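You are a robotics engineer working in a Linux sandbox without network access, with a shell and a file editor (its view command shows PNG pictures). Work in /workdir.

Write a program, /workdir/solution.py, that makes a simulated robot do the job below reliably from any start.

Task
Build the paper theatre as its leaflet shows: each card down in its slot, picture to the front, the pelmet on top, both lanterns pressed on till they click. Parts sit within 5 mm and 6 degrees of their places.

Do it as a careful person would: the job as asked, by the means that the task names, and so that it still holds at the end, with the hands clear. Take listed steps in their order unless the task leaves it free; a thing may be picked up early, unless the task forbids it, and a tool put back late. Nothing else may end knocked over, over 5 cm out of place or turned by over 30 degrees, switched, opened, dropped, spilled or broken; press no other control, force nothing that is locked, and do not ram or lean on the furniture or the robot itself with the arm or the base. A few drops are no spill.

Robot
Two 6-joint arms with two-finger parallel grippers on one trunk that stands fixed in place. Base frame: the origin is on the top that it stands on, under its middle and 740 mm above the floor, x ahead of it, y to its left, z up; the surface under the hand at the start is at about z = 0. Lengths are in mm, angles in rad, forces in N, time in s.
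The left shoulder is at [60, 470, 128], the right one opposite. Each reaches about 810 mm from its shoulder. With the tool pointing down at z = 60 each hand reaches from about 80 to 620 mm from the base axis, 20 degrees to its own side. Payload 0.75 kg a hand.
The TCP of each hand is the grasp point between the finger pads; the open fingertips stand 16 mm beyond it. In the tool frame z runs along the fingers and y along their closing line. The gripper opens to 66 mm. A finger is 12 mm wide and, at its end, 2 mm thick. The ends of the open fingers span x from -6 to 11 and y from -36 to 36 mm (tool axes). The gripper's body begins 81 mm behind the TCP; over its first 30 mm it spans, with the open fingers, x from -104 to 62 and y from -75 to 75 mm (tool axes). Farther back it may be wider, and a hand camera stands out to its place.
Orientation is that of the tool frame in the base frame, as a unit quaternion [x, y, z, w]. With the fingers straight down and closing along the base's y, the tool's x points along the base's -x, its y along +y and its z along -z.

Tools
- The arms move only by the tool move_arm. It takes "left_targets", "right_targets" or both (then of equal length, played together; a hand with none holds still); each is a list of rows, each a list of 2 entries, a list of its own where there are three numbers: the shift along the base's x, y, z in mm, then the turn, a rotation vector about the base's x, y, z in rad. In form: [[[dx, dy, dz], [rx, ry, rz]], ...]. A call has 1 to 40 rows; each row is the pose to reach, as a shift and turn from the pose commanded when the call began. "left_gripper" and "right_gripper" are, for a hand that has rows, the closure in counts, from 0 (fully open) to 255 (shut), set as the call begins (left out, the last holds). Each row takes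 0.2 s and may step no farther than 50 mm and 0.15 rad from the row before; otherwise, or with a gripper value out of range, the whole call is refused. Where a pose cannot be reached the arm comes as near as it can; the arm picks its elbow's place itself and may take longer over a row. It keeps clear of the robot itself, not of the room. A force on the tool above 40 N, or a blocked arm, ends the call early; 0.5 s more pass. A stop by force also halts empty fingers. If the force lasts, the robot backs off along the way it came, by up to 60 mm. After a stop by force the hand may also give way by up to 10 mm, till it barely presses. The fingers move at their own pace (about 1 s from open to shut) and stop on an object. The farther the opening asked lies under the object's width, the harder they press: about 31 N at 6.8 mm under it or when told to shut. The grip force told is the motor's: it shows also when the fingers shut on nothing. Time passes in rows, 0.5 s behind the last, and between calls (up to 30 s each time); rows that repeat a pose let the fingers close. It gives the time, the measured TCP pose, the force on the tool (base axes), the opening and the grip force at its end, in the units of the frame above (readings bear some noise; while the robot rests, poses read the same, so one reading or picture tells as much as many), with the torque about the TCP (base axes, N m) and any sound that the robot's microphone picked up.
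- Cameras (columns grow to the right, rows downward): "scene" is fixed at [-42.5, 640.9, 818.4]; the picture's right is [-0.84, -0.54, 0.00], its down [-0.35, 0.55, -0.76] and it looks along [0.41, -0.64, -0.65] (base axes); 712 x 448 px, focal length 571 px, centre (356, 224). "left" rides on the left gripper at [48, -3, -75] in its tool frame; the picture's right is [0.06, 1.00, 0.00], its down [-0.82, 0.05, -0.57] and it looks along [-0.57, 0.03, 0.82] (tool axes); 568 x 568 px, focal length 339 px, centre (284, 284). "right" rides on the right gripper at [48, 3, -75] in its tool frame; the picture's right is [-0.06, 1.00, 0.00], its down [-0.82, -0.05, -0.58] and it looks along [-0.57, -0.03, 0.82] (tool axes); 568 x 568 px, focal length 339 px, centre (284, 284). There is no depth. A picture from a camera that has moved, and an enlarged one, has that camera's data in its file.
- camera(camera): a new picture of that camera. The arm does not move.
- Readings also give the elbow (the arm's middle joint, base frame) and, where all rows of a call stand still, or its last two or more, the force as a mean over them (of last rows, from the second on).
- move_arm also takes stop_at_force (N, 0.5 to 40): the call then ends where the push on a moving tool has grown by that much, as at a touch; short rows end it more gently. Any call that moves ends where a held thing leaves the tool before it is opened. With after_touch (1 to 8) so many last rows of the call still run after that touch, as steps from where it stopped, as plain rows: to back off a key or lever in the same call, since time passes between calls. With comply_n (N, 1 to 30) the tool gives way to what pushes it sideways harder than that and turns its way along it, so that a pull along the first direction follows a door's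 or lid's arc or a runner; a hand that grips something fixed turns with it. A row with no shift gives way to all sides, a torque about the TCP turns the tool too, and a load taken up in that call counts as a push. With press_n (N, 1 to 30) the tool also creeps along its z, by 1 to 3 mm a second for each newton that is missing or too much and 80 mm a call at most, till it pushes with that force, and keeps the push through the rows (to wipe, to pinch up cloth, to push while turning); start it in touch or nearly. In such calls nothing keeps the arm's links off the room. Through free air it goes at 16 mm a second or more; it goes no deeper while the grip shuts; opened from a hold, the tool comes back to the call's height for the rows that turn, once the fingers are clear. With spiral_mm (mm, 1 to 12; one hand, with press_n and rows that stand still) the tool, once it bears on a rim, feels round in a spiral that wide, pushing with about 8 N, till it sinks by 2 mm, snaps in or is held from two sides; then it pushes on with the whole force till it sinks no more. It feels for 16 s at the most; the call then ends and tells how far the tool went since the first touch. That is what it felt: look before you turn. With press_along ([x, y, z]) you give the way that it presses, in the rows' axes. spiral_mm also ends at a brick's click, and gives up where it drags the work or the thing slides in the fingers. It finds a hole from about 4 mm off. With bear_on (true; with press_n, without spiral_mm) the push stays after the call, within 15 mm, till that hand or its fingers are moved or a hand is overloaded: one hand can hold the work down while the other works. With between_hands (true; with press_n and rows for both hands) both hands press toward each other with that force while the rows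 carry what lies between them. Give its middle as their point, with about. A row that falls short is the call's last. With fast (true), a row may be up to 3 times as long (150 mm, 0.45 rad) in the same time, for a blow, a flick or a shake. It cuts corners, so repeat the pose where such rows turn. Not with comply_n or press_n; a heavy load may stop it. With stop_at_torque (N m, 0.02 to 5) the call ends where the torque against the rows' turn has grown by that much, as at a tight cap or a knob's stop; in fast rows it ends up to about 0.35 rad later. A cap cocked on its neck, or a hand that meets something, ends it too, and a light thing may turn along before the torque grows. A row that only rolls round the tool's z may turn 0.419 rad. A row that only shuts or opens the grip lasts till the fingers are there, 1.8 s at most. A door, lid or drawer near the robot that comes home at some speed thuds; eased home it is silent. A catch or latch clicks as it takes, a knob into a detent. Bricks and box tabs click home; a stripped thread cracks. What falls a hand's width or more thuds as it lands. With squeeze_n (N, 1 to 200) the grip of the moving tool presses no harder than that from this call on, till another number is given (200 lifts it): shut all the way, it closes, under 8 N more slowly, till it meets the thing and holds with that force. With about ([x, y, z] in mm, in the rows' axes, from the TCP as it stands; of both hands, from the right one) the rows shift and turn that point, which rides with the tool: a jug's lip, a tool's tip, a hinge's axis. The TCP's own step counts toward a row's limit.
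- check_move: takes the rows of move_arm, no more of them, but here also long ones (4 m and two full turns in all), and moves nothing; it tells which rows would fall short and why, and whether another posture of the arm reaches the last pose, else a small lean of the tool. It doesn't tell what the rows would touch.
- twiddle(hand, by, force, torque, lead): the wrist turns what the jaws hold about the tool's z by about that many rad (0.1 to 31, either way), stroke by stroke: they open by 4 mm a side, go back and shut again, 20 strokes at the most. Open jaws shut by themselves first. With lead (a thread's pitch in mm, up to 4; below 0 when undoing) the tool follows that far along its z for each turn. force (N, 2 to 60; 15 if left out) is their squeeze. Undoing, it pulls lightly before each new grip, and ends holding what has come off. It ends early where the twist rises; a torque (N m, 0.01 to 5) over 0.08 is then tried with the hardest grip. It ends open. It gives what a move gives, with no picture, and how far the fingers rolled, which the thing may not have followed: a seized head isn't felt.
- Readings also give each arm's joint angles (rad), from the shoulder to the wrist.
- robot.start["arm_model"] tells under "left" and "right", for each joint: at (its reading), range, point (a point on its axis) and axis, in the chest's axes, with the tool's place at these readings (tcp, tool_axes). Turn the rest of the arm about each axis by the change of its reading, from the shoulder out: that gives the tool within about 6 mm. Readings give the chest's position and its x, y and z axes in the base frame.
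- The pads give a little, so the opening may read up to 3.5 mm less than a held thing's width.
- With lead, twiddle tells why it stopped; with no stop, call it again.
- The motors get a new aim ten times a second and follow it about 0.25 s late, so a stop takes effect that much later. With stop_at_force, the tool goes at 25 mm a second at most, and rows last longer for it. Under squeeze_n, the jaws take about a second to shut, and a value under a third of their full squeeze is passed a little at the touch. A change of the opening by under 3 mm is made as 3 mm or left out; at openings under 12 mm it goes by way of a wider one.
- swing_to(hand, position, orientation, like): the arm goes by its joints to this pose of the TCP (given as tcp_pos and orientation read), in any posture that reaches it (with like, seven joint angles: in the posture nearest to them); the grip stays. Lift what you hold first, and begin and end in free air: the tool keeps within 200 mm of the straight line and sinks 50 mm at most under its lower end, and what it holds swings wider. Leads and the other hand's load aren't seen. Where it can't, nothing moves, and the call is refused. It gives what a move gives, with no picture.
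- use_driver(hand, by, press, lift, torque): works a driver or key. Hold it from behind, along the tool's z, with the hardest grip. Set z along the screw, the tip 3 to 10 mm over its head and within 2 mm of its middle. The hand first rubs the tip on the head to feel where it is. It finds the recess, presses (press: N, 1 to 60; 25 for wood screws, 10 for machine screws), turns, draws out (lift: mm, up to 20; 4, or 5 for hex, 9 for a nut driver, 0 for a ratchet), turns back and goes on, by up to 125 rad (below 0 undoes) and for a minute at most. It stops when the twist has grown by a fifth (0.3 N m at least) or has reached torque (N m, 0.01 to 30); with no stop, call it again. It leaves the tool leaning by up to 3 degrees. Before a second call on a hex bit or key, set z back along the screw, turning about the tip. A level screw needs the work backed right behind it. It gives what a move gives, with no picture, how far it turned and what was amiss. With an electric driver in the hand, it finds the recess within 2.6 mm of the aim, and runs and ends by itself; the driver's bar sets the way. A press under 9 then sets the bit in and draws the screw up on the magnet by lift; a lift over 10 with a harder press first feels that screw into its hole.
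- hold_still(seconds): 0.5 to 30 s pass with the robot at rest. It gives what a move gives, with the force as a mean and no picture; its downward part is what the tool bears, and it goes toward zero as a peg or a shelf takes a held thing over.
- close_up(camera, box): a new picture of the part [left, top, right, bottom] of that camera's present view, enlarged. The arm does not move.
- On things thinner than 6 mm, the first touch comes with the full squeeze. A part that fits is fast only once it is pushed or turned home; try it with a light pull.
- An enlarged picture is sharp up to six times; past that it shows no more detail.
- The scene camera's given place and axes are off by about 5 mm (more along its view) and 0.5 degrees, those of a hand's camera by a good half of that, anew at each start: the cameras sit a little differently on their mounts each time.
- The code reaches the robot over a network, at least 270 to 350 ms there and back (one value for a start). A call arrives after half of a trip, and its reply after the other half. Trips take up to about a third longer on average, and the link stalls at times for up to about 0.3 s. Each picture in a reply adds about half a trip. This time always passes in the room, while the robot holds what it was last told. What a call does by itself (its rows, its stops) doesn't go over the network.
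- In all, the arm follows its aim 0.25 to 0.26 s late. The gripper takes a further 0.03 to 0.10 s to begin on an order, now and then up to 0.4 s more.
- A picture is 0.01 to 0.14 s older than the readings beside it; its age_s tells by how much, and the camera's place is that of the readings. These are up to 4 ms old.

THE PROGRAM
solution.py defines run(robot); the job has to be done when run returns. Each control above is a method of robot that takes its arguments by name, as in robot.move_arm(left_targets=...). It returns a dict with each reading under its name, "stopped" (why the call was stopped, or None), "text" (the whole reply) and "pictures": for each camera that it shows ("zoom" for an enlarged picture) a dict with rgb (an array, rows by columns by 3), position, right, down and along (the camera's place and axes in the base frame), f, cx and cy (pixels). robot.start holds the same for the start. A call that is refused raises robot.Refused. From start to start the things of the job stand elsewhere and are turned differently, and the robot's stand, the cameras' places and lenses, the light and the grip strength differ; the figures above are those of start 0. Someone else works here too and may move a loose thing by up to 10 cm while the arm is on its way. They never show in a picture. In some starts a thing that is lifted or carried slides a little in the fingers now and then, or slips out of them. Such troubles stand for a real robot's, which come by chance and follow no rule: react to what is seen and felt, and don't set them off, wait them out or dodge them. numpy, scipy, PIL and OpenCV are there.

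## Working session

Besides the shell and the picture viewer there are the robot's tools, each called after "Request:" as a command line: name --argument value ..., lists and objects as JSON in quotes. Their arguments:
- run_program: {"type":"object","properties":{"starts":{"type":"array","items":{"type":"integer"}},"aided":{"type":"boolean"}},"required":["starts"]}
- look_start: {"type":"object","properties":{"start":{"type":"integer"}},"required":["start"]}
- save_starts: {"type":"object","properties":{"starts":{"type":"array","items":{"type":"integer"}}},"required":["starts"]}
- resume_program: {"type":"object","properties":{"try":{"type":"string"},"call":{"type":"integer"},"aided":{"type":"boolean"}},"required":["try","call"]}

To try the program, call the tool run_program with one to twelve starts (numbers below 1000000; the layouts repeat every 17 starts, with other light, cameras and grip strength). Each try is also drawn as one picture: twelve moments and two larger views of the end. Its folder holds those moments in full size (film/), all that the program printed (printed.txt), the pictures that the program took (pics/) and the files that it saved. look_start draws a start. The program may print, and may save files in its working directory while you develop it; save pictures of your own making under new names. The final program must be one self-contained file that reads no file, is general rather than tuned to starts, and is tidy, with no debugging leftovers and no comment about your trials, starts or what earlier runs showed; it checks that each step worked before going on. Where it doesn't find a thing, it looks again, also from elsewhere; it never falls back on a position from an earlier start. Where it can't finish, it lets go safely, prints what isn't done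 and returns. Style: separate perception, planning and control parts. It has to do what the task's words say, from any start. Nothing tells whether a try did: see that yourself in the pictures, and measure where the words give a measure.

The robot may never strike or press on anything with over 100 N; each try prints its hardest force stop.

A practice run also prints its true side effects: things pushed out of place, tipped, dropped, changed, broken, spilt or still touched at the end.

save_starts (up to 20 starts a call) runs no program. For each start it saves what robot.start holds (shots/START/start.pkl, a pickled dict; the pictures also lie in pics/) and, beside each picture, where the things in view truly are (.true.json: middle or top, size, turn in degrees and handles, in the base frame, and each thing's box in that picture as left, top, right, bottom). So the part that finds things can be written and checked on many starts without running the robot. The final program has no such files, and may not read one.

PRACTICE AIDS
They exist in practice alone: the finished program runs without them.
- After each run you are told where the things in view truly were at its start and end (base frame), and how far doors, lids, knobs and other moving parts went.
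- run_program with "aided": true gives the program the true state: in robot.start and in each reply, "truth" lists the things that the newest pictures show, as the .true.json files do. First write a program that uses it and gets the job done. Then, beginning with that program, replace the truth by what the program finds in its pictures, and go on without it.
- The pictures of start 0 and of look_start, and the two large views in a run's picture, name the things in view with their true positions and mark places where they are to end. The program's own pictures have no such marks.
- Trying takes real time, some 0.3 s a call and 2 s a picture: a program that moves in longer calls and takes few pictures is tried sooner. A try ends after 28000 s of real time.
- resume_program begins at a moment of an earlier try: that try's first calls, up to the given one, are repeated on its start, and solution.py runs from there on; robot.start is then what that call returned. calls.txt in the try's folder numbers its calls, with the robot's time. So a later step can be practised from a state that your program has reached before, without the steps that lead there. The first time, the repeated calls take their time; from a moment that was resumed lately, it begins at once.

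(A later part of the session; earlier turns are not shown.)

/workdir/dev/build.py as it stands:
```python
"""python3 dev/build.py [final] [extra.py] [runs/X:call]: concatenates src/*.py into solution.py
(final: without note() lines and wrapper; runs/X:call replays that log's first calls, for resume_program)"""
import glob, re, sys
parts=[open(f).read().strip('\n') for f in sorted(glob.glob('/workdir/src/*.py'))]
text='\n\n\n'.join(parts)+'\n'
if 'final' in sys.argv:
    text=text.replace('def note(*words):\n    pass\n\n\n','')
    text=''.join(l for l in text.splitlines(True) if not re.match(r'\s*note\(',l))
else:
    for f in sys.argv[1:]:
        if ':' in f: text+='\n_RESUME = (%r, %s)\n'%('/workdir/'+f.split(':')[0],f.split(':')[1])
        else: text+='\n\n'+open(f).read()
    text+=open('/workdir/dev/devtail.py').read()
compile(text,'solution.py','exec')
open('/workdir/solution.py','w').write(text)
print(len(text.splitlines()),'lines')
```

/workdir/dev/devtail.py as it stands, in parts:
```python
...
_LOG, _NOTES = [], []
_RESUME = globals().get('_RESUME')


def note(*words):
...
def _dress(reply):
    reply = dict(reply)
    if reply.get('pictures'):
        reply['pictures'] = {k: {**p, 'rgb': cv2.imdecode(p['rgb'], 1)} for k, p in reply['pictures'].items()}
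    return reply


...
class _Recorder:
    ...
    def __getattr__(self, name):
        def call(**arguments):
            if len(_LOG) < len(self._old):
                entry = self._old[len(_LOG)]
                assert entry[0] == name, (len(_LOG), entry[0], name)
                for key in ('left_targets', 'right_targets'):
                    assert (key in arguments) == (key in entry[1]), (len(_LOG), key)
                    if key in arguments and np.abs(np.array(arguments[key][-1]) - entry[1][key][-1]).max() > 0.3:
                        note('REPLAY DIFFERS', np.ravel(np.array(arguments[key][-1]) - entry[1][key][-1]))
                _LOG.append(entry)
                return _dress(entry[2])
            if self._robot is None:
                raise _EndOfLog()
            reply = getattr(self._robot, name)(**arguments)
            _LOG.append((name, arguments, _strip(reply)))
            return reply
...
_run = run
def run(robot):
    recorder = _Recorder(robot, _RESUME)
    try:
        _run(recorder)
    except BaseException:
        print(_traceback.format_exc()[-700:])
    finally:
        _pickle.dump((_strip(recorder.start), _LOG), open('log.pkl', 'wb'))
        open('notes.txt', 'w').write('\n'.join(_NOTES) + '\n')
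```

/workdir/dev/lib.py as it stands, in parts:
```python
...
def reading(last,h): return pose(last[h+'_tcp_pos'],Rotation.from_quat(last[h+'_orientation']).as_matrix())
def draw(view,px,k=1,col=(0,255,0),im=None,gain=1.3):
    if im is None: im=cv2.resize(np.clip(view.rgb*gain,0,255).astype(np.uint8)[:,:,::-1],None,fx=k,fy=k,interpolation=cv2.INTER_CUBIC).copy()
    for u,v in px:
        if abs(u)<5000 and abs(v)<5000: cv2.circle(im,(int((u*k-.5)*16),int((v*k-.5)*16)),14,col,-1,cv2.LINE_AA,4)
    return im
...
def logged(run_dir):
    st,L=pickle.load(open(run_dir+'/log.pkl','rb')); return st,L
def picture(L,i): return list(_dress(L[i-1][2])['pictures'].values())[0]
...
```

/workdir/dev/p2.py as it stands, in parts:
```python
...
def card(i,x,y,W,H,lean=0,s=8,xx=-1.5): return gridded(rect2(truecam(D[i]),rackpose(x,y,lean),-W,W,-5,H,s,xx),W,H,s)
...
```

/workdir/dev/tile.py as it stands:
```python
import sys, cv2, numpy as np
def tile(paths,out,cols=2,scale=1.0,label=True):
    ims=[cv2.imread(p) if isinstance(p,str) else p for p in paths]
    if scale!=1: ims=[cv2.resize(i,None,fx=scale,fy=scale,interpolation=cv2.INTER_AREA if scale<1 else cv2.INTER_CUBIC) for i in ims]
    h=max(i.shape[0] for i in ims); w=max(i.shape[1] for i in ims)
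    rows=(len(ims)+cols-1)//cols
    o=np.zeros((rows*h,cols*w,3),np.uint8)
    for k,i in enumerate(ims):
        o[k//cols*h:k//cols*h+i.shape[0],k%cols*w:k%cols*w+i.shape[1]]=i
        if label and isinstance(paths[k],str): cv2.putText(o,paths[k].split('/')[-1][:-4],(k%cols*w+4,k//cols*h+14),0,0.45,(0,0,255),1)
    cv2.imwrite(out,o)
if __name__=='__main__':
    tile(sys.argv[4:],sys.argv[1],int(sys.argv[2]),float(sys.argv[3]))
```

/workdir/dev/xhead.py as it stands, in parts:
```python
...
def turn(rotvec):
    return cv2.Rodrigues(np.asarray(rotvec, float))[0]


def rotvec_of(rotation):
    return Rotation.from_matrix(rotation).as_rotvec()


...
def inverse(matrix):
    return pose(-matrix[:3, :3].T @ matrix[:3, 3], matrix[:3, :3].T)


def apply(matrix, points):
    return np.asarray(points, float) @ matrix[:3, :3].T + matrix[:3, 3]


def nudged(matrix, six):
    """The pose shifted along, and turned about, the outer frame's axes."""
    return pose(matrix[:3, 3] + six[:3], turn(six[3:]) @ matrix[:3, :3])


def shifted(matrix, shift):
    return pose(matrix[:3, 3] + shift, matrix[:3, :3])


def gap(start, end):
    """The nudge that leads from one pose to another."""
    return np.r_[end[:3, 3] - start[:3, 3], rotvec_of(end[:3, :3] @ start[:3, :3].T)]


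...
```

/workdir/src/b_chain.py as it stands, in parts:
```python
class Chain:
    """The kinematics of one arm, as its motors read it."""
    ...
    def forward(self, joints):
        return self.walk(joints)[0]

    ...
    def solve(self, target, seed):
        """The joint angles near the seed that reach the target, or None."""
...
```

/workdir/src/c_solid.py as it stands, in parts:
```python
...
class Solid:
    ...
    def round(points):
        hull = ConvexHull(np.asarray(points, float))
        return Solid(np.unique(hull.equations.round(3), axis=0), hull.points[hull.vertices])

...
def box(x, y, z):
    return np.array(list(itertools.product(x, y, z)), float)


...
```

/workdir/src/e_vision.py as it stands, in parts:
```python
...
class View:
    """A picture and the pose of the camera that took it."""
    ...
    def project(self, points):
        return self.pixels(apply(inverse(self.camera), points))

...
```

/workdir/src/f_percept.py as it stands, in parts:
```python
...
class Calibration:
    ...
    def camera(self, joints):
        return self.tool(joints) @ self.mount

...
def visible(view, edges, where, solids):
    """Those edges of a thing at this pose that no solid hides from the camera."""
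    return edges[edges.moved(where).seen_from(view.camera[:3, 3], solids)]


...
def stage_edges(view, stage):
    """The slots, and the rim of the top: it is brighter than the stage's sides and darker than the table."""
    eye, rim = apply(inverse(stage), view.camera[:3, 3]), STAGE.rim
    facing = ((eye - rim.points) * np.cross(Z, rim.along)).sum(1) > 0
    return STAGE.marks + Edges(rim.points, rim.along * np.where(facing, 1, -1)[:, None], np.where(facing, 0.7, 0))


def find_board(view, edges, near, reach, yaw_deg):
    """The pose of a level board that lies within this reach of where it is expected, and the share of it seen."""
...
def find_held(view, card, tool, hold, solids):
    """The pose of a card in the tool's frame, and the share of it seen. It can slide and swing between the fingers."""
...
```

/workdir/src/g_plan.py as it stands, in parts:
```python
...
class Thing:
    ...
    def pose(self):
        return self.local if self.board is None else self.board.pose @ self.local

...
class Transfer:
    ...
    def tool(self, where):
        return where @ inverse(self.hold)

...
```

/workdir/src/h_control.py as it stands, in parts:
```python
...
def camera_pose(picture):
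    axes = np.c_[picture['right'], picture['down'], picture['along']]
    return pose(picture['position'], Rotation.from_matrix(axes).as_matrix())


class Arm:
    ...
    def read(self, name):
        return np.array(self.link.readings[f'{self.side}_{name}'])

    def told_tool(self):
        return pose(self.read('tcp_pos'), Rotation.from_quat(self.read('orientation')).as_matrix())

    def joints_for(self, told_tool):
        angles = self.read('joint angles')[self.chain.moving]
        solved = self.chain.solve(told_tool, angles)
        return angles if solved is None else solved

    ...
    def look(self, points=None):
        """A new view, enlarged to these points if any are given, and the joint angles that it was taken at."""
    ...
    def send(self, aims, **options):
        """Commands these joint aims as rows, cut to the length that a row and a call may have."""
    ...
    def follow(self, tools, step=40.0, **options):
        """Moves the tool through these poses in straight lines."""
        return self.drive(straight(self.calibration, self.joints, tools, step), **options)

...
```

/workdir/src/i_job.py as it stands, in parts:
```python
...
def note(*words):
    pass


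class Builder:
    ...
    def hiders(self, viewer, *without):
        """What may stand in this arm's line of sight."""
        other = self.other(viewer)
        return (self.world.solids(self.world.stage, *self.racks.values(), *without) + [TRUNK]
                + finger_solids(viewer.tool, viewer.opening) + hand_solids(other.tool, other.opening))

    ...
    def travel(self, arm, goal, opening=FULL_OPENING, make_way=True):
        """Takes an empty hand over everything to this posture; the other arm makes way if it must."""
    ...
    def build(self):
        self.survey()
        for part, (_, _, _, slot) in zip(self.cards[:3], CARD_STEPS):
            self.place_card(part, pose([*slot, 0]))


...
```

```bash
cd /workdir && cat runs/012_start12/notes.txt | cut -c1-120
```

```text
[1] travel left [ 1.15  0.61  0.96  0.31  0.92 -0.59] off [ -7.61  22.36  -2.61  16.78  -0.17 -11.62] None
[2] still [ 0.  -0.3  0.3  1.3 -1.4  0.5] [ 2  0 -2  0  0  0] 8.70
[3] still [ 0.  -0.2  0.2 -3.1 -0.4 -1.4] [ 0  2 -2  0  0  0] 10.50
[4] still [-0.1 -0.2  0.   0.   0.   0. ] [0 0 0 0 0 0] 12.40
[5] still [-0.1 -0.2  0.   0.   0.   0. ] [ 0  0 -1  0  0  0] 14.20
[6] zero [ 0.  -0.1  0.   0.   0.   0. ] [0 2 0 0 0 0] 15.50
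[7] zero [0. 0. 0. 0. 0. 0.] [0 0 0 0 1 0] 16.80
[8] zero [ 0.  -0.1 -0.1  0.   0.   0. ] [ 0  0 -2  0  0  0] 18.10
[9] zero [ 0.  -0.1 -0.1  0.   0.   0. ] [0 0 0 0 0 0] 19.30
[10] zero [-0.1  0.  -0.1 -1.3  1.4 -0.5] [0 2 0 2 0 0] 20.60
[11] zero [-0.1 -0.1 -0.2  0.   0.   0. ] [0 0 0 0 0 0] 21.90
[12] zero [ 0.   0.  -0.1  0.   0.   0. ] [0 0 0 0 0 0] 23.10
[13] zero [ 0.  -0.1 -0.1  0.   0.   0. ] [ 0  0 -2  0  0  0] 24.40
[14] tiny [-0.1  0.  -0.2  2.7 -0.1  0.1] [0 0 0 0 0 0] 25.70
[15] tiny [-0.1  0.2 -0.1  0.   0.   0. ] [0 0 0 0 0 0] 26.90
[16] tiny [-1.  -0.7 -0.3  0.5 -0.5 -1.3] [1 1 0 0 0 0] 28.20
[17] tiny [-0.1  0.  -0.3  0.   0.   0. ] [0 0 2 0 0 0] 29.50
[18] tiny [-0.2  0.  -0.4  1.4  1.3 -0.5] [0 0 0 0 0 0] 30.70
[19] tiny [-0.2 -0.2 -0.2 -1.4 -1.3  0.5] [ 2  0  2  0 -1  0] 32.00
[20] x+ [ 0.1  0.4 -0.4  1.4  1.3 -0.5] [0 0 0 0 0 0] 33.30
[21] x+ [ 0.   0.  -0.5  0.   0.   0. ] [ 0  0  1  0 -2  0] 34.50
[22] x+ [-0.1 -0.3 -0.5  0.   0.   0. ] [ 0  0  2  0 -2  0] 35.80
[23] x+ [ 0.   0.  -0.4  0.   0.   0. ] [0 0 0 0 0 0] 37.10
[24] x+ [-0.1  0.4 -0.4  2.7 -0.1  0. ] [0 0 2 0 0 0] 38.40
[25] x+ [ 0.5  0.3 -0.3  0.   0.   0. ] [-2  0  0  0  0 -2] 39.70
[26] x+ [-0.2 -0.3  0.   0.   0.   0. ] [0 0 0 0 0 0] 41.00
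[27] x+ [0.1 0.  0.  0.  0.  0. ] [0 0 0 0 0 0] 42.20
[28] x+ [0.1 0.  0.  0.  0.  0. ] [0 0 0 0 0 0] 43.50
[29] x+ [ 0.5  0.5  0.2 -0.8  0.9 -1.8] [ 0  0  0  0  0 -1] 44.80
[30] x+ [ 0.8  0.2  0.2  1.2 -0.4  3.2] [-1  2 -4  0  4  0] 46.00
[31] x+ [ 0.1 -0.1  0.3 -0.5 -0.5 -1.4] [0 0 0 0 0 0] 47.30
[32] x+ [ 0.2 -0.1  0.1  0.   0.   0. ] [ 0  0 -1  0  1  0] 48.50
[33] x+ [ 0.6  0.   0.3 -2.7  0.1 -0. ] [-2  0  0  2  0 -4] 49.80
[34] x- [ 0.1 -0.1  0.   0.   0.   0. ] [0 0 0 0 0 0] 51.10
[35] x- [ 0.   0.  -0.1  0.   0.   0. ] [0 0 0 0 0 0] 52.40
[36] x- [ 0.1  0.  -0.1  0.   0.   0. ] [ 0  0  0  0 -1  0] 53.60
[37] x- [ 0.   0.  -0.1  3.2 -0.5 -1.2] [0 2 0 0 0 0] 54.90
[38] x- [-0.1 -0.2 -0.2 -1.8  1.8  0.8] [0 0 0 0 0 0] 56.10
[39] x- [-0.3  0.1 -0.6  0.5 -0.5 -1.3] [0 0 0 0 0 0] 57.40
[40] x- [-0.2  0.  -0.3  0.   0.   0. ] [ 0  0  1  0 -2  0] 58.70
[41] x- [ 0.   0.2 -0.2  0.   0.   0. ] [0 0 0 0 0 0] 60.00
[42] x- [-0.3 -0.1 -0.1 -0.5  0.5  1.3] [2 0 0 0 0 2] 61.20
[43] x- [-0.7  0.2 -1.3  1.9  0.8 -1.7] [ 0  0  4  0 -2  0] 62.50
[44] x- [-0.6  0.  -2.1  3.1  0.4  1.4] [ 1  0  7  0 -3  0] 63.80
[45] x- [-0.1  0.1 -0.3  1.3 -1.4  0.5] [0 0 0 0 0 0] 65.00
[46] x- [-1.5 -0.4 -0.2  0.1  2.7 -1. ] [2 0 2 0 0 3] 66.30
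[47] x- [-0.2  0.  -0.2  0.   0.   0. ] [ 2  0  0 -2  0  0] 67.60
[48] swing [  0.7   0.  -22.9  34.7  19.5   2.7] 68.70
[48]   s [ 1.   2.2 -1.6 14.6 -0.6  7.9] [  0   0   0 -14   8  14] 68.70
[49] swing [  0.7   0.2 -23.   37.7  13.7   3.5] 69.70
[49]   s [ 1.   0.2 -0.1  3.  -5.9  0.6] [ 0 -2  0 -7  0  0] 69.70
[50] swing [  1.6  -0.7 -23.   37.7  13.7   3.5] 70.80
[50]   s [-0.1  0.1  0.   0.   0.   0. ] [0 0 0 0 0 0] 70.80
[51] swing [  1.4   0.3 -22.1  37.7  13.7   3.5] 71.90
[51]   s [-0.2  0.  -0.1  0.   0.   0. ] [0 0 1 0 0 0] 71.90
[52] swing [  1.3   0.3 -22.9  37.8  12.7   0.8] 72.90
[52]   s [-0.1  0.   0.2  0.1 -0.9 -2.7] [0 0 0 0 0 0] 72.90
[53] swing [  2.1   0.7 -25.   37.7  13.7   3.5] 74.00
[53]   s [-0.2  0.4 -0.1 -0.1  0.9  2.7] [ 0  0 -1 -3  2  4] 74.00
[54] swing [  1.1   0.7 -22.6  37.7  13.7   3.5] 75.10
[54]   s [0.  0.  0.4 0.  0.  0. ] [0 0 0 0 0 0] 75.10
[55] still [-0.1  0.   0.   0.   0.   0. ] [ 0 -2  1  0  0  0] 76.90
[56] still [-0.1  0.   0.1  0.   0.   0. ] [0 0 0 0 0 0] 78.80
[57] zero [ 0.   0.2 -0.2  0.   0.   0. ] [0 0 0 0 0 0] 80.10
[58] zero [0.  0.  0.1 0.  0.  0. ] [ 0  0  0  0 -2  0] 81.30
[59] zero [ 0.   0.   0.1  0.1 -0.9 -2.7] [0 0 0 0 0 0] 82.60
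[60] z- [ 0.2 -0.4  0.2 -2.7 -2.6  0.9] [ 0  0  2  0 -3 -2] 83.90
[61] z- [ 0.1  0.2 -2.5  2.6  0.9  2.7] [ 2 -1  9  0 -7  0] 85.20
[62] z- [ 0.  -0.2  0.1 -1.4 -1.3  0.4] [ 0  0  0  1 -2 -2] 86.40
[63] z- [-0.5  0.  -3.  -1.7  0.9 -1.9] [ 0  0 10  4 -9 -5] 87.70
[64] z- [-0.1  0.  -0.4 -1.4 -1.3  0.4] [ 0  0  4  0 -3 -2] 88.90
[65] z- [ 0.   0.  -1.8  0.   0.   0. ] [ 0  0  5  3 -9 -3] 90.20
[66] z- [ 0.2 -0.1 -1.3 -1.3  1.4 -0.5] [ 0  0  5  0 -5 -2] 91.50
[67] z- [ 0.  -0.4 -0.2 -1.8 -2.7 -3.6] [ 0  0  2  4 -4 -3] 92.80
```

```bash
cd /workdir && cat > /tmp/b.py <<'E'
exec(open('/workdir/dev/lib.py').read())
st,L=logged('runs/011_start12'); st=_dress(st)
ch={s:Chain(st['arm_model'][s],pose(st['chest position'])) for s in ('left','right')}
for dec in (6,3,2):
    cmd={s:reading(st,s) for s in ch}; out=[]
    for i,(n,k,r) in enumerate(L):
        if n!='move_arm': continue
        for s in ch:
            if s+'_targets' in k:
                row=np.array(k[s+'_targets'][-1]).ravel().round(dec); cmd[s]=nudged(cmd[s],row)
                q=np.array(r[s+'_joint angles'])[ch[s].moving]
                qc=ch[s].solve(cmd[s],q)
                if qc is not None: out.append(np.r_[i+1,s=='left',1e3*(qc-q)])
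    out=np.array(out); print(dec,out[:,2:].std(0),np.diff(out[out[:,1]==1,2:],axis=0).std(0))
    if dec==2: print(out[(out[:,0]>136)&(out[:,0]<145)].round())
print(L[139][1])
E
python3 /tmp/b.py; sed -n 1,5p runs/011_start12/calls.txt
```

```text
6 [ 4.74 17.75 11.52 10.3  10.79 10.03] [ 4.8  23.42 12.18 12.73  8.24 12.79]
3 [ 4.59 17.85 10.87  9.04  9.46  9.42] [ 4.5  23.37 12.18 11.31  8.16 11.64]
2 [ 7.89 19.64 24.13 28.53 30.91 31.02] [ 8.1  24.67 15.82 30.3  16.59 30.6 ]
[[137.   1.  -3.  18. -50. -41.  49.  28.]
 [138.   1.  -3.  17. -41. -42.  40.  28.]
 [139.   1.  -5.  18. -48. -31.  41.  23.]
 [140.   1.  -1.  22. -59. -26.  50.  12.]
 [141.   1.  -1.  24. -68. -35.  60.  29.]
 [142.   1.  -6. -17. -58. -29.  60.  26.]
 [143.   1.   3.  28. -50. -41.  50.  35.]
 [144.   1.   3.  32. -42. -45.  51.  34.]]
{'left_targets': [[[-3.1771501291589743, -2.3422177696038204, 1.584397707004996], [-0.0038246586371855507, -0.0017437641476902568, -0.00599603003148399]], [[-3.1771501291589743, -2.3422177696038204, 1.584397707004996], [-0.0038246586371855507, -0.0017437641476902568, -0.00599603003148399]]]}
1 3.0 s move_arm
2 6.9 s move_arm
3 7.2 s camera
4 12.6 s move_arm
5 12.9 s camera
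```

```bash
cd /workdir && cat > /tmp/b.py <<'E'
exec(open('/workdir/dev/lib.py').read())
st,L=logged('runs/011_start12'); st=_dress(st)
ch={s:Chain(st['arm_model'][s],pose(st['chest position'])) for s in ('left','right')}
def test(f,show=False):
    cmd={s:reading(st,s) for s in ch}; out=[]
    for i,(n,k,r) in enumerate(L):
        if n!='move_arm': continue
        for s in ch:
            if s+'_targets' in k:
                row=f(np.array(k[s+'_targets'][-1]).ravel()); cmd[s]=nudged(cmd[s],row)
                q=np.array(r[s+'_joint angles'])[ch[s].moving]
                qc=ch[s].solve(cmd[s],q)
                if qc is not None: out.append(np.r_[i+1,s=='left',1e3*(qc-q),1e3*np.array(k[s+'_targets'][-1][1])])
    out=np.array(out)
    if show: print(out[(out[:,0]>117)&(out[:,0]<145)&(out[:,1]==1)].round().astype(int))
    return out[:,2:8].std(0),np.diff(out[out[:,1]==1,2:8],axis=0).std(0)
for th in (0,.003,.005,.008,.01,.015,.02):
    print(th,*test(lambda r:np.r_[r[:3],r[3:]*(np.linalg.norm(r[3:])>th)]),*test(lambda r:np.r_[r[:3],r[3:]*(np.abs(r[3:])>th)])[:1])
test(lambda r:r,True)
E
python3 /tmp/b.py
```

```text
0 [ 4.74 17.75 11.52 10.3  10.79 10.02] [ 4.8  23.42 12.18 12.73  8.24 12.79] [ 4.74 17.75 11.52 10.3  10.79 10.02]
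0.003 [ 4.84 17.67 12.35 10.91 12.23 10.66] [ 4.87 23.46 12.5  13.49  8.81 13.62] [ 4.98 17.62 12.22 11.74 12.04 12.16]
0.005 [ 4.93 17.66 12.63 11.06 12.7  10.89] [ 4.95 23.44 12.36 13.56  8.61 13.6 ] [ 5.64 17.88 13.73 12.95 14.7  13.08]
0.008 [ 4.84 17.71 13.85 11.14 14.18 11.59] [ 4.93 23.42 12.43 13.32  8.72 13.33] [ 5.61 17.84 13.99 11.3  15.09 15.32]
0.01 [ 4.83 18.04 19.02 15.49 21.15 17.27] [ 4.97 23.4  12.61 13.51  8.96 13.9 ] [ 6.19 18.06 21.64 25.58 24.41 16.8 ]
0.015 [ 6.02 17.79 17.43 25.54 19.89 31.57] [ 6.19 23.61 13.18 18.31 10.46 18.33] [ 8.04 19.39 30.45 31.45 37.74 30.59]
0.02 [ 8.63 19.68 29.1  33.88 36.43 35.78] [10.14 24.7  20.3  31.79 21.09 31.36] [ 9.98 21.59 38.11 34.72 48.4  36.65]
[[119   1   4   2  -6 -16   5   9   3   2  -8]
 [120   1   1 -29  -8 -20   5  16 -28 -13   8]
 [121   1   4 -31  -7 -20   5  13  -1  -5 -12]
 [122   1  -1 -33  -7 -20   5  15  -1  -1   4]
 [123   1   0   5  -6 -10   3  12  16   9   1]
 [124   1   2 -42 -19 -20   9  21 -34 -15   3]
 [127   1   3 -42 -15 -11   4   4  -5  -2  -5]
 [128   1   4  -3 -14  -9   4   9  34  21   4]
 [129   1  -1  -1 -15 -16   7  12   3   1   5]
 [130   1   0   0 -16 -20   9  17  15   7   1]
 [131   1   5   1 -29 -18   7  12 -13  -8  -7]
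 [132   1   4   2 -22 -16   2  14  -8  -4  -1]
 [133   1   2   7  -1 -10  -2   4   6   3  -8]
 [134   1  -2 -38 -17  -7   9   3 -38 -16   8]
 [137   1  -4   6 -17 -13   7   8  39  18   2]
 [138   1  -5   7 -15 -16   7  11  14   3  -1]
 [139   1  -5   9 -22 -11   7  10  -8  -4   0]
 [140   1  -1   9 -26  -7   7   1  -4  -2  -6]
 [141   1   0  10 -30 -14  10  14  -3   7   9]
 [142   1  -5 -32 -19  -7   9   4 -31 -14   5]
 [143   1   3  16 -15 -15   3  10  41  13 -11]
 [144   1   3  20  -8 -19   6   7   1  -1  -1]]
```

```bash
cd /workdir && cat > dev/x1.py <<'E'
def _experiment(self):
    arm=self.arms['left']; link=arm.link
    T=pose([279.8,-134.2,120],Rotation.from_quat([0.683,0.642,-0.228,0.264]).as_matrix())
    self.travel(arm,arm.chain.solve(shifted(T,Z*80),np.array([1.147,0.5,1.196,0.415,0.8,-0.74])))
    arm.follow([T])
    def show(tag):
        q=arm.read('joint angles')[arm.chain.moving]; P=arm.told_tool()
        note(tag,(gap(show.P,P)[:3]).round(1),(1e3*(q-show.q)).round().astype(int),'lag',(1e3*(arm.aim-q)).round().astype(int))
        show.q,show.P=q,P
    show.q,show.P=arm.read('joint angles')[arm.chain.moving],arm.told_tool()
    def step(j,d,n=2): arm.send([arm.aim+np.eye(6)[j]*d*1e-3]*n); show(f'j{j} {d}')
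    for d in (-10,-10,10,-10,10,-10): step(1,d)
    for d in [3]*7+[-3]*7: step(5,d)
    for d in [2]*7+[-2]*7: step(0,d)
    for d in [3]*6+[-3]*7: step(4,d)
    for d in [5]*8: step(1,d)
Builder.build=_experiment
E
python3 dev/build.py dev/x1.py
```

```text
1328 lines
```

Request:
run_program --starts '[12]'

```text
start 12: the program ran to its end; ended at 79 s after 57 calls; force stops 0; side effects: none; picture: runs/013_start12/film.png
truly, at the start (base frame, mm): flower bed card middle [234.0, 128.0, 21.0], turned -90.0 degrees; goose card middle [284.0, 58.0, 37.0], turned -90.0 degrees; owl card middle [284.0, 198.0, 40.0], turned -90.0 degrees; cake card middle [284.0, 128.0, 45.0], turned -90.0 degrees; hills card middle [339.0, 128.0, 37.0], turned -90.0 degrees; night sky card middle [406.0, 128.0, 69.0], turned -90.0 degrees; blossom tree card middle [337.0, -278.0, 57.0], turned -90.0 degrees; blossom tree card middle [341.0, -418.0, 57.0], turned -90.0 degrees; fir tree card middle [337.0, -348.0, 60.0], turned -90.0 degrees; fir tree card middle [402.0, -423.0, 60.0], turned -90.0 degrees; curtain card middle [402.0, -351.0, 71.0], turned -90.0 degrees; curtain card middle [406.0, -265.0, 71.0], turned -90.0 degrees; red pelmet middle [284.0, -348.0, 25.0], turned -90.0 degrees; yellow lantern middle [244.0, -270.0, 27.0], turned -101.0 degrees; yellow lantern middle [244.0, -376.0, 27.0], turned -86.0 degrees; spacer strip middle [362.0, 450.0, 15.0], turned -90.0 degrees
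truly, at the end (base frame, mm): flower bed card middle [234.0, 128.0, 21.0], turned -90.0 degrees; goose card middle [284.0, 58.0, 37.0], turned -90.0 degrees; owl card middle [284.0, 198.0, 40.0], turned -90.0 degrees; cake card middle [284.0, 128.0, 45.0], turned -90.0 degrees; hills card middle [339.0, 128.0, 37.0], turned -90.0 degrees; night sky card middle [406.0, 128.0, 69.0], turned -90.0 degrees; blossom tree card middle [337.0, -278.0, 57.0], turned -90.0 degrees; blossom tree card middle [341.0, -418.0, 57.0], turned -90.0 degrees; fir tree card middle [337.0, -348.0, 60.0], turned -90.0 degrees; fir tree card middle [402.0, -423.0, 60.0], turned -90.0 degrees; curtain card middle [402.0, -351.0, 71.0], turned -90.0 degrees; curtain card middle [406.0, -265.0, 71.0], turned -90.0 degrees; red pelmet middle [284.0, -348.0, 25.0], turned -90.0 degrees; yellow lantern middle [244.0, -270.0, 27.0], turned -101.0 degrees; yellow lantern middle [244.0, -376.0, 27.0], turned -86.0 degrees; theatre stage middle [299.0, -110.0, 15.0], turned -90.0 degrees
```

```bash
cd /workdir && cat runs/013_start12/notes.txt | cut -d' ' -f2- | cut -c1-120
```

```text
travel left [ 1.15  0.61  0.93  0.3   0.95 -0.58] off [ -7.64  17.69   5.86  14.28  -0.78 -13.95] None
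j1 -10 [-0.9 -0.3 -0.6] [1 2 0 0 0 4] lag [  8 -10 -10 -17   5  17]
j1 -10 [-1.2 -0.5  0.1] [ 2  0  0  0 -2  1] lag [  6 -20 -10 -17   7  16]
j1 10 [-0.6  0.7 -2.7] [ 0 -2  9  5 -5 -7] lag [  6  -8 -19 -22  12  23]
j1 -10 [ 0.   0.1 -0.2] [0 0 0 0 0 2] lag [  6 -18 -19 -22  12  21]
j1 10 [-0.2  0.1 -0.1] [0 0 1 2 0 0] lag [  6  -8 -20 -24  12  21]
j1 -10 [-0.1  0.  -0.1] [0 0 0 0 0 0] lag [  6 -18 -20 -24  12  21]
j5 3 [-0.1  0.1  0. ] [ 2  0  0 -2  0  2] lag [  4 -18 -20 -22  12  22]
j5 3 [-0.3  0.2 -0.3] [  2   0   0 -10   1  17] lag [  2 -18 -20 -12  11   8]
j5 3 [ 0.  -0.1  0.4] [0 0 0 0 0 0] lag [  2 -18 -20 -12  11  11]
j5 3 [0.1 0.  0.4] [ 0  0 -1 -2  0  2] lag [  2 -18 -19 -10  11  12]
j5 3 [-1.1 -0.7  0.8] [ 0 -1  0  9  0  0] lag [  2 -17 -19 -19  11  15]
j5 3 [0.  0.  0.2] [0 0 0 0 0 0] lag [  2 -17 -19 -19  11  18]
j5 3 [1.1 0.2 0. ] [ 0  0 -2 -9  0 14] lag [  2 -17 -17 -10  11   7]
j5 -3 [ 0.  -0.1  0.4] [0 0 0 0 0 0] lag [  2 -17 -17 -10  11   4]
j5 -3 [-0.9 -0.2  0.3] [  0   0   0   5   2 -10] lag [  2 -17 -17 -15   9  11]
j5 -3 [-0.3 -0.2  0.3] [ 0  0 -2  2  0 -2] lag [  2 -17 -15 -17   9  10]
j5 -3 [ 0.4  0.5 -0.6] [  1   0   2 -10   0   3] lag [  1 -17 -17  -7   9   4]
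j5 -3 [-0.1  0.   0. ] [0 0 0 0 0 0] lag [  1 -17 -17  -7   9   1]
j5 -3 [-1.   0.2  0.1] [  0   0   0   5   4 -10] lag [  1 -17 -17 -12   5   8]
j5 -3 [ 0.1 -0.1  0.4] [ 0  0 -2  0  0  0] lag [  1 -17 -15 -12   5   5]
j0 2 [ 0.1 -0.2  0.3] [0 0 0 0 1 0] lag [  3 -17 -15 -12   4   5]
j0 2 [-0.1  0.   0.2] [ 0 -2  0  0  0  0] lag [  5 -15 -15 -12   4   5]
j0 2 [-1.5 -0.6  0.1] [ 2  0  0  2  0 -5] lag [  5 -15 -15 -14   4  10]
j0 2 [-1.4 -0.5  0.3] [ 4  0  0 -2  0  3] lag [  3 -15 -15 -12   4   7]
j0 2 [-1.3 -0.6  0. ] [ 1  0 -2 -3  0  4] lag [  4 -15 -13  -9   4   3]
j0 2 [-1.5 -0.5  0.4] [ 2  0  0  3  0 -7] lag [  4 -15 -13 -12   4  10]
j0 2 [-0.7 -0.5 -0.2] [ 2  0  0 -2 -1  1] lag [  4 -15 -13 -10   5   9]
j0 -2 [-0.2  0.   0.1] [0 0 0 0 0 2] lag [  2 -15 -13 -10   5   7]
j0 -2 [0.3 0.  0.1] [ 0  0  0  2  0 -3] lag [  0 -15 -13 -12   5  10]
j0 -2 [1.5 0.5 0.5] [-2  0  0  2  0 -4] lag [  0 -15 -13 -14   5  14]
j0 -2 [ 0.4 -0.2  0.3] [-2  0  0  0 -4  0] lag [  0 -15 -13 -14   9  14]
j0 -2 [ 0.4  0.2 -0.1] [0 0 2 0 0 0] lag [ -2 -15 -15 -14   9  14]
j0 -2 [ 2.1  0.7 -0.4] [-3  0  0  0  0  0] lag [ -1 -15 -15 -14   9  14]
j0 -2 [0.6 0.4 0.1] [-2  0  2  1  0 -2] lag [ -1 -15 -17 -15   9  16]
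j4 3 [ 0.5  0.4 -0.4] [ 0  0  0 -5  0  9] lag [ -1 -15 -17 -10  12   7]
j4 3 [0.  0.1 0.1] [ 0 -2  0  0  0  0] lag [ -1 -13 -17 -10  15   7]
j4 3 [ 0.5  0.6 -0.3] [-2  0  0  2  4 -2] lag [  1 -13 -17 -12  14   9]
j4 3 [-0.2  0.3 -0.4] [ 0  0  2  2  0 -1] lag [  1 -13 -19 -14  17  10]
j4 3 [-0.4  0.3 -0.3] [0 0 0 0 0 0] lag [  1 -13 -19 -14  20  10]
j4 3 [-0.3  0.6 -0.7] [0 0 1 0 3 0] lag [  1 -13 -20 -14  20  10]
j4 -3 [-1.   1.1 -0.9] [0 0 0 0 9 1] lag [  1 -13 -20 -14   8   9]
j4 -3 [ 0.1 -0.1  0.4] [0 0 0 0 0 0] lag [  1 -13 -20 -14   5   9]
j4 -3 [ 0.6 -1.   1.1] [  0   0  -1   3  -5 -10] lag [  1 -13 -19 -17   7  19]
j4 -3 [0.6 0.1 0. ] [ 0  0  0 -3  0  9] lag [  1 -13 -19 -14   4  10]
j4 -3 [ 0.1 -0.2  0.4] [ 0  0 -2  0  0  0] lag [  1 -13 -17 -14   1  10]
j4 -3 [ 1.1 -1.2  1.3] [  0   0   0   1 -11  -6] lag [  1 -13 -17 -15   9  16]
j4 -3 [-0.1  0.  -0.1] [0 0 0 0 0 0] lag [  1 -13 -17 -15   6  16]
j1 5 [ 0.4  0.2 -0.1] [ 0  0  0 -3  0  9] lag [  1  -8 -17 -12   6   7]
j1 5 [ 0.5 -0.3  0.4] [ 0  0  2  0 -3  0] lag [  1  -3 -19 -12   9   7]
j1 5 [-0.2 -0.2 -0.3] [ 0  0  0  2 -2 -2] lag [  1   2 -19 -14  11   9]
j1 5 [-0.5  0.3 -1.4] [ 0  0  3  3  0 -5] lag [  1   7 -22 -17  11  14]
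j1 5 [-0.4  0.6 -5.3] [ 0  9 -2 -3  5  2] lag [  1   3 -20 -14   6  12]
j1 5 [ 0.8 -0.1 -2.4] [-3  5  0  8 -2 -9] lag [  4   3 -20 -22   8  21]
j1 5 [ 1.3  0.7 -4. ] [  0   5   0 -12   0  14] lag [  4   3 -20 -10   8   7]
j1 5 [-0.1 -0.1 -0.1] [ 0  0 -1  0  0  0] lag [  4   8 -19 -10   8   7]
```

```bash
cd /workdir && cat > /tmp/b.py <<'E'
exec(open('/workdir/dev/lib.py').read())
st,L=logged('runs/013_start12'); st=_dress(st); s='left'
ch=Chain(st['arm_model'][s],pose(st['chest position'])); cmd=reading(st,s); C=[];Q=[];M=[]
for n,k,r in L:
    cmd=nudged(cmd,np.array(k[s+'_targets'][-1]).ravel()); C.append(cmd); Q.append(np.array(r[s+'_joint angles'])[ch.moving]); M.append(reading(r,s))
C,Q,M=C[2:],Q[2:],M[2:]
# orientation that the wrist was aimed at: measured wrist, commanded big joints
for i in range(5,22):
    qc=ch.solve(C[i],Q[i]); W=ch.forward(np.r_[qc[:3],Q[i][3:]])
    print(i,(1e3*gap(C[5],C[i])[3:]).round(1),(1e3*gap(C[5],W)[3:]).round(0),Rotation.from_matrix(C[i][:3,:3]).as_quat().round(4),rotvec_of(C[i][:3,:3]).round(3).tolist())
def test(f):
    lag=np.array([ch.solve(pose(c[:3,3],f(c[:3,:3])),q)-q for c,q in zip(C,Q)])*1e3
    return np.diff(lag,axis=0).std(0).round(1)
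print('none',test(lambda R:R))
R0=reading(st,s)[:3,:3]
for step in (0.005,np.radians(.5),0.01,np.radians(1),0.02):
    rd=lambda v:np.round(v/step)*step
    print(step,'rotvec',test(lambda R:turn(rd(rotvec_of(R))))[3:],'rel',test(lambda R:turn(rd(rotvec_of(R@R0.T)))@R0)[3:],'quat',test(lambda R:Rotation.from_quat(rd(Rotation.from_matrix(R).as_quat())).as_matrix())[3:],
      *[(o,test(lambda R:Rotation.from_euler(o,rd(Rotation.from_matrix(R).as_euler(o))).as_matrix())[3:].tolist()) for o in('xyz','XYZ')])
E
python3 /tmp/b.py
```

```text
5 [0. 0. 0.] [-19.   2.  -7.] [ 0.68  0.64 -0.23  0.27] [1.838, 1.714, -0.616]
6 [-0.1  2.   2.2] [-18.   2.  -6.] [ 0.68  0.64 -0.23  0.27] [1.836, 1.718, -0.617]
7 [-0.2  4.   4.5] [-14.   4.   4.] [ 0.68  0.64 -0.23  0.27] [1.834, 1.721, -0.619]
8 [-0.3  6.   6.7] [-14.   4.   4.] [ 0.68  0.64 -0.23  0.27] [1.831, 1.724, -0.62]
9 [-0.4  8.   9. ] [-13.   4.   6.] [ 0.68  0.64 -0.23  0.27] [1.829, 1.727, -0.621]
10 [-0.5 10.  11.2] [-16.  12.   7.] [ 0.68  0.64 -0.23  0.27] [1.827, 1.73, -0.622]
11 [-0.6 12.  13.4] [-16.  12.   7.] [ 0.68  0.64 -0.23  0.27] [1.825, 1.733, -0.623]
12 [-0.7 14.  15.7] [-13.  13.  16.] [ 0.68  0.64 -0.23  0.27] [1.822, 1.736, -0.625]
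13 [-0.6 12.  13.4] [-13.  13.  16.] [ 0.68  0.64 -0.23  0.27] [1.825, 1.733, -0.623]
14 [-0.5 10.  11.2] [-13.  12.   9.] [ 0.68  0.64 -0.23  0.27] [1.827, 1.73, -0.622]
15 [-0.4  8.   9. ] [-14.  12.   8.] [ 0.68  0.64 -0.23  0.27] [1.829, 1.727, -0.621]
16 [-0.3  6.   6.7] [-10.   5.   8.] [ 0.68  0.64 -0.23  0.27] [1.831, 1.724, -0.62]
17 [-0.2  4.   4.5] [-10.   5.   8.] [ 0.68  0.64 -0.23  0.27] [1.834, 1.721, -0.619]
18 [-0.1  2.   2.2] [-9.  5.  0.] [ 0.68  0.64 -0.23  0.27] [1.836, 1.718, -0.617]
19 [ 0. -0. -0.] [-9.  5.  0.] [ 0.68  0.64 -0.23  0.27] [1.838, 1.714, -0.616]
20 [ 0. -0. -2.] [-8.  6. -2.] [ 0.68  0.64 -0.23  0.27] [1.84, 1.713, -0.617]
21 [ 0. -0. -4.] [-8.  6. -4.] [ 0.68  0.64 -0.23  0.27] [1.842, 1.711, -0.618]
none [1.  3.6 1.6 3.8 2.7 5.1]
0.005 rotvec [5.  4.8 7. ] rel [4.5 3.6 6.2] quat [ 7.6  6.8 10.7] ('xyz', [4.9, 5.5, 6.4]) ('XYZ', [5.4, 4.3, 6.2])
0.008726646259971648 rotvec [5.7 6.6 7.1] rel [6.6 5.3 8.4] quat [ 8.9  9.5 11.7] ('xyz', [8.1, 7.6, 10.3]) ('XYZ', [6.1, 5.3, 7.3])
0.01 rotvec [6.3 7.2 8. ] rel [6.4 6.3 8.8] quat [ 7.6  9.6 10.4] ('xyz', [8.3, 6.6, 9.3]) ('XYZ', [7.0, 6.6, 8.7])
0.017453292519943295 rotvec [ 7.8 13.8  8.7] rel [ 8.9  9.  11.6] quat [ 6.7 18.1 10.6] ('xyz', [10.4, 10.8, 12.6]) ('XYZ', [11.8, 9.1, 11.3])
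0.02 rotvec [ 6.3 13.3  9. ] rel [11.7 11.2 11. ] quat [20.8 21.4 16.9] ('xyz', [11.6, 10.8, 13.9]) ('XYZ', [9.4, 8.9, 11.4])
```

```bash
cd /workdir
python3 - <<'E'
p='/workdir/dev/devtail.py'; s=open(p).read()
s=s.replace('''            if self._robot is None:
''','''            if self._robot is None or globals().pop('_HOOK', None):
''')
s=s.replace('''        _run(recorder)
''','''        try:
            _run(recorder)
        except _EndOfLog as end:
            frames = {frame.f_code.co_name: frame.f_locals for frame, _ in _traceback.walk_tb(end.__traceback__)}
            _after(frames['build']['self'], frames)
''')
s=s.replace("_RESUME = globals().get('_RESUME')\n","_RESUME = globals().get('_RESUME')\n_HOOK = '_after' in globals()\n")
open(p,'w').write(s)
E
cat > dev/x2.py <<'E'
def _after(self,frames):
    f=frames['place_card']; arm,viewer,transfer,goal,hover,card=[f[k] for k in 'arm viewer transfer goal hover card'.split()]
    D=[1,1,1,57,57,57]
    def held():
        view=viewer.look(apply(hover,box([-30,30],[-58,58],[-30,card.height+10])))[0]
        hold,share=find_held(view,card,arm.tool,transfer.hold,self.hiders(viewer))
        note('held',gap(np.eye(4),inverse(transfer.hold)@hold)*D,share); transfer.hold=hold
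        stage,share=find_board(view,visible(view,stage_edges(view,self.world.stage.pose),self.world.stage.pose,self.hiders(viewer)),self.world.stage.pose,4,0)
        note('stage',gap(self.world.stage.pose,stage)*D,share)
    def where(tag): note(tag,gap(shifted(goal,[2,0,0]),arm.tool@transfer.hold@pose(-Z*12))*D,arm.read('contact_force'),arm.link.readings['clock'])
    held()
    for off in ((0,0),(2.5,0),(-2.5,0),(0,3),(2,-2.5)):
        T=transfer.tool(shifted(goal,[2+off[0],off[1],14]))
        arm.follow([shifted(T,Z*12)],step=6); arm.follow([T],step=3)
        for i in range(3):
            e=gap(arm.tool@transfer.hold@pose(-Z*12),T@transfer.hold@pose(-Z*12))[:3]*[1,1,0]
            if np.abs(e).max()<0.5: break
            arm.send([arm.chain.solve(shifted(arm.chain.forward(arm.aim),e),arm.aim)]*2)
        where(f'start {off}')
        before=arm.joints
        r=arm.send([arm.aim],press_n=6,press_along=[0,0,-1],spiral_mm=4)
        arm.aim=arm.aim+arm.joints-before
        where('  end'); note('   ',r['stopped'],[l for l in r['text'].split('\n') if not re.match('left|right|chest|clock',l)])
        arm.follow([shifted(arm.tool,Z*20)],step=5,free=False)
        where('  out'); held()
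import re
E
python3 dev/build.py dev/x2.py runs/011_start12:116
```

```text
1344 lines
```

Request:
resume_program --try "011_start12" --call 116

```text
start 12: the program ran to its end; ended at 436 s after 41 calls; force stops 1, the hardest at 40 N; side effects: pt owl is still touched; picture: runs/014_start12/film.png
truly, at the start (base frame, mm): flower bed card middle [234.0, 128.0, 21.0], turned -90.0 degrees; goose card middle [284.0, 58.0, 37.0], turned -90.0 degrees; owl card middle [284.0, 198.0, 40.0], turned -90.0 degrees; cake card middle [284.0, 128.0, 45.0], turned -90.0 degrees; hills card middle [339.0, 128.0, 37.0], turned -90.0 degrees; night sky card middle [406.0, 128.0, 69.0], turned -90.0 degrees; blossom tree card middle [337.0, -278.0, 57.0], turned -90.0 degrees; blossom tree card middle [341.0, -418.0, 57.0], turned -90.0 degrees; fir tree card middle [337.0, -348.0, 60.0], turned -90.0 degrees; fir tree card middle [402.0, -423.0, 60.0], turned -90.0 degrees; curtain card middle [402.0, -351.0, 71.0], turned -90.0 degrees; curtain card middle [406.0, -265.0, 71.0], turned -90.0 degrees; red pelmet middle [284.0, -348.0, 25.0], turned -90.0 degrees; yellow lantern middle [244.0, -270.0, 27.0], turned -101.0 degrees; yellow lantern middle [244.0, -376.0, 27.0], turned -86.0 degrees; spacer strip middle [362.0, 450.0, 15.0], turned -90.0 degrees
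truly, at the end (base frame, mm): flower bed card middle [269.0, -126.0, 27.0], turned -89.0 degrees; goose card middle [292.0, -100.0, 43.0], turned -89.0 degrees; owl card middle [279.0, -134.0, 69.0], turned -89.0 degrees; cake card middle [284.0, 128.0, 45.0], turned -90.0 degrees; hills card middle [339.0, 128.0, 37.0], turned -90.0 degrees; night sky card middle [406.0, 128.0, 69.0], turned -90.0 degrees; blossom tree card middle [337.0, -278.0, 57.0], turned -90.0 degrees; blossom tree card middle [341.0, -418.0, 57.0], turned -90.0 degrees; fir tree card middle [337.0, -348.0, 60.0], turned -90.0 degrees; fir tree card middle [402.0, -423.0, 60.0], turned -90.0 degrees; curtain card middle [402.0, -351.0, 71.0], turned -90.0 degrees; curtain card middle [406.0, -265.0, 71.0], turned -90.0 degrees; red pelmet middle [284.0, -348.0, 25.0], turned -90.0 degrees; yellow lantern middle [244.0, -270.0, 27.0], turned -101.0 degrees; yellow lantern middle [244.0, -376.0, 27.0], turned -86.0 degrees; theatre stage middle [305.0, -126.0, 15.0], turned -89.0 degrees
```

```bash
cd /workdir; grep -c DIFFERS runs/014_start12/notes.txt; tail -32 runs/014_start12/notes.txt | cut -c1-330; head -3 runs/014_start12/calls.txt; tail -2 runs/014_start12/calls.txt
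```

```text
0
[117] held [ 0.    1.13 -7.28  0.88  0.    0.  ] 0.60
[117] stage [ 1.13  0.08 -0.29  0.14  0.1  -0.05] 0.44
[122] start (0, 0) [-0.93  0.31 -0.91  0.12  0.01  0.17] [ 4.9 -8.   3.6] 312.20
[123]   end [  2.54  -4.26 -15.84  -1.58  -0.64   1.92] [-4.   6.1 -2.4] 330.20
[123]     stopped in row 1 (left hand): it sank and bears again, or is held from two sides; the commanded pose is now the measured one ['the left tool went since the first touch: [1.6, -1.2, -9.0]', 'stopped in row 1 (left hand): it sank and bears again, or is held from two sides; the commanded pose is now the measured one']
[124]   out [ 1.22 -8.89 30.97 -0.7  -0.36 -0.07] [-0.2  1.8 -8.8] 332.50
[125] held [  0.   -13.58  10.33 -20.92   0.     0.  ] 0.73
[125] stage [ 2.79 -4.19 -0.16 -0.01  0.08  0.54] 0.41
[130] start (2.5, 0) [ 4.1   0.17 20.15 -2.71 -0.62 -1.05] [-0.7 -7.1 13.2] 346.40
[131]   end [ 5.87  0.8  20.27 -2.8  -0.7  -1.03] [-6.9 18.9 -3.8] 348.40
[131]     stopped in row 1 (left hand): the force on the tool passed its limit at 40 N (the readings are from after the stop); the commanded pose is now the measured one ['the left tool went since the first touch: [0.8, 0.3, 0.0]', 'stops so far: 1, the hardest at 40 N', 'stopped in row 1 (left hand): the force on the tool passe
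[132]   out [13.83  1.26 17.53 -1.08 -1.74  1.4 ] [-10.6  25.3  -0.7] 350.50
[133] held [ 0.   -0.12  0.83  1.1   0.    0.  ] 0.72
[133] stage [ 3.04 -4.2  -0.46 -0.02  0.05  0.59] 0.39
[138] start (-2.5, 0) [-4.47 -0.23  0.02 -0.34  0.4  -0.4 ] [0.8 3.2 2.8] 359.70
[139]   end [-0.12 -5.42 -0.67 -2.03  0.83 -0.71] [  8.4 -19.2  22. ] 377.40
[139]     None ['the left tool went since the first touch: [5.2, -3.5, -0.7]', 'stops so far: 1, the hardest at 40 N']
[140]   out [-1.13 -5.85 -0.78 -1.1   1.17 -0.23] [-11.   23.8   4.1] 379.40
[141] held [0.   1.31 0.7  2.31 0.   0.  ] 0.77
[141] stage [ 2.68 -3.16 -0.33 -0.02  0.08  0.57] 0.34
[146] start (0, 3) [-0.89  4.34 -0.21  0.52  0.32 -0.39] [-10.3  14.3   2.6] 387.30
[147]   end [-1.26  4.28 -1.08  0.04 -0.94  0.49] [ 13.8 -29.   14.7] 404.80
[147]     None ['the left tool went since the first touch: [-2.3, 0.4, -1.0]', 'stops so far: 1, the hardest at 40 N']
[148]   out [-13.73  10.84   1.92   2.36   0.19   0.24] [-8.5 22.3 -6.4] 406.80
[149] held [0.   0.78 1.23 0.78 0.   0.  ] 0.83
[149] stage [ 2.63 -2.85 -0.24 -0.01  0.06  0.52] 0.38
[154] start (2, -2.5) [ 2.54 -2.72 -0.03 -0.94  0.05 -0.36] [  8.  -29.2  14.4] 415.70
[155]   end [ 1.15 -0.33 -0.75 -0.7  -1.11  0.49] [-4.7 15.5  3.7] 432.70
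[155]     None ['the left tool went since the first touch: [-3.1, 2.2, -1.1]', 'stops so far: 1, the hardest at 40 N']
[156]   out [-8.49  0.05 10.08  0.14 -0.14  0.31] [-4.2 13.1 -6.2] 434.80
[157] held [0.   0.6  0.62 0.85 0.   0.  ] 0.81
[157] stage [ 0.42  3.06  0.45  0.   -0.05  1.86] 0.20
1 3.0 s move_arm
2 6.9 s move_arm
3 7.2 s camera
156 434.8 s move_arm
157 435.2 s close_up
```

```bash
cd /workdir
cat > /tmp/a.py <<'E'
exec(open('/workdir/dev/lib.py').read())
import traceback
_LOG.clear(); b=Builder(_Recorder(None,('runs/011_start12',116)))
try: b.build()
except _EndOfLog as e: F={f.f_code.co_name:f.f_locals for f,_ in traceback.walk_tb(e.__traceback__)}
f=F['place_card']; arm,viewer,transfer,goal,card=[f[k] for k in 'arm viewer transfer goal card'.split()]
ims=[]
for run_ in('011','014'):
    st,L=logged(f'runs/{run_}_start12'); p=picture(L,117)
    view=View(p,viewer.calibration.camera(viewer.joints_for(camera_pose(p)@inverse(viewer.told_mount))))
    hold,share=find_held(view,card,arm.tool,transfer.hold,b.hiders(viewer)); print(gap(transfer.hold,hold),share)
    e=visible(view,card.edges,arm.tool@hold,b.hiders(viewer))
    im=draw(view,view.project(apply(arm.tool@hold,e.points)),1,gain=1.8)
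    S=b.world.stage.pose; e=visible(view,stage_edges(view,S),S,b.hiders(viewer)); S2,_=find_board(view,e,S,4,0)
    im=draw(view,view.project(apply(S2,e.points)),1,(255,0,0),im); ims.append(im)
ims.append(cv2.cvtColor(np.clip(view.tone*2,0,255).astype(np.uint8),cv2.COLOR_GRAY2BGR))
cv2.imwrite('view/a.png',np.hstack(ims))
E
python3 /tmp/a.py
```

```text
[0.81 0.   1.49 0.   0.01 0.  ] 0.6859504132231405
[5.56 0.   4.83 0.   0.02 0.  ] 0.5950413223140496
```

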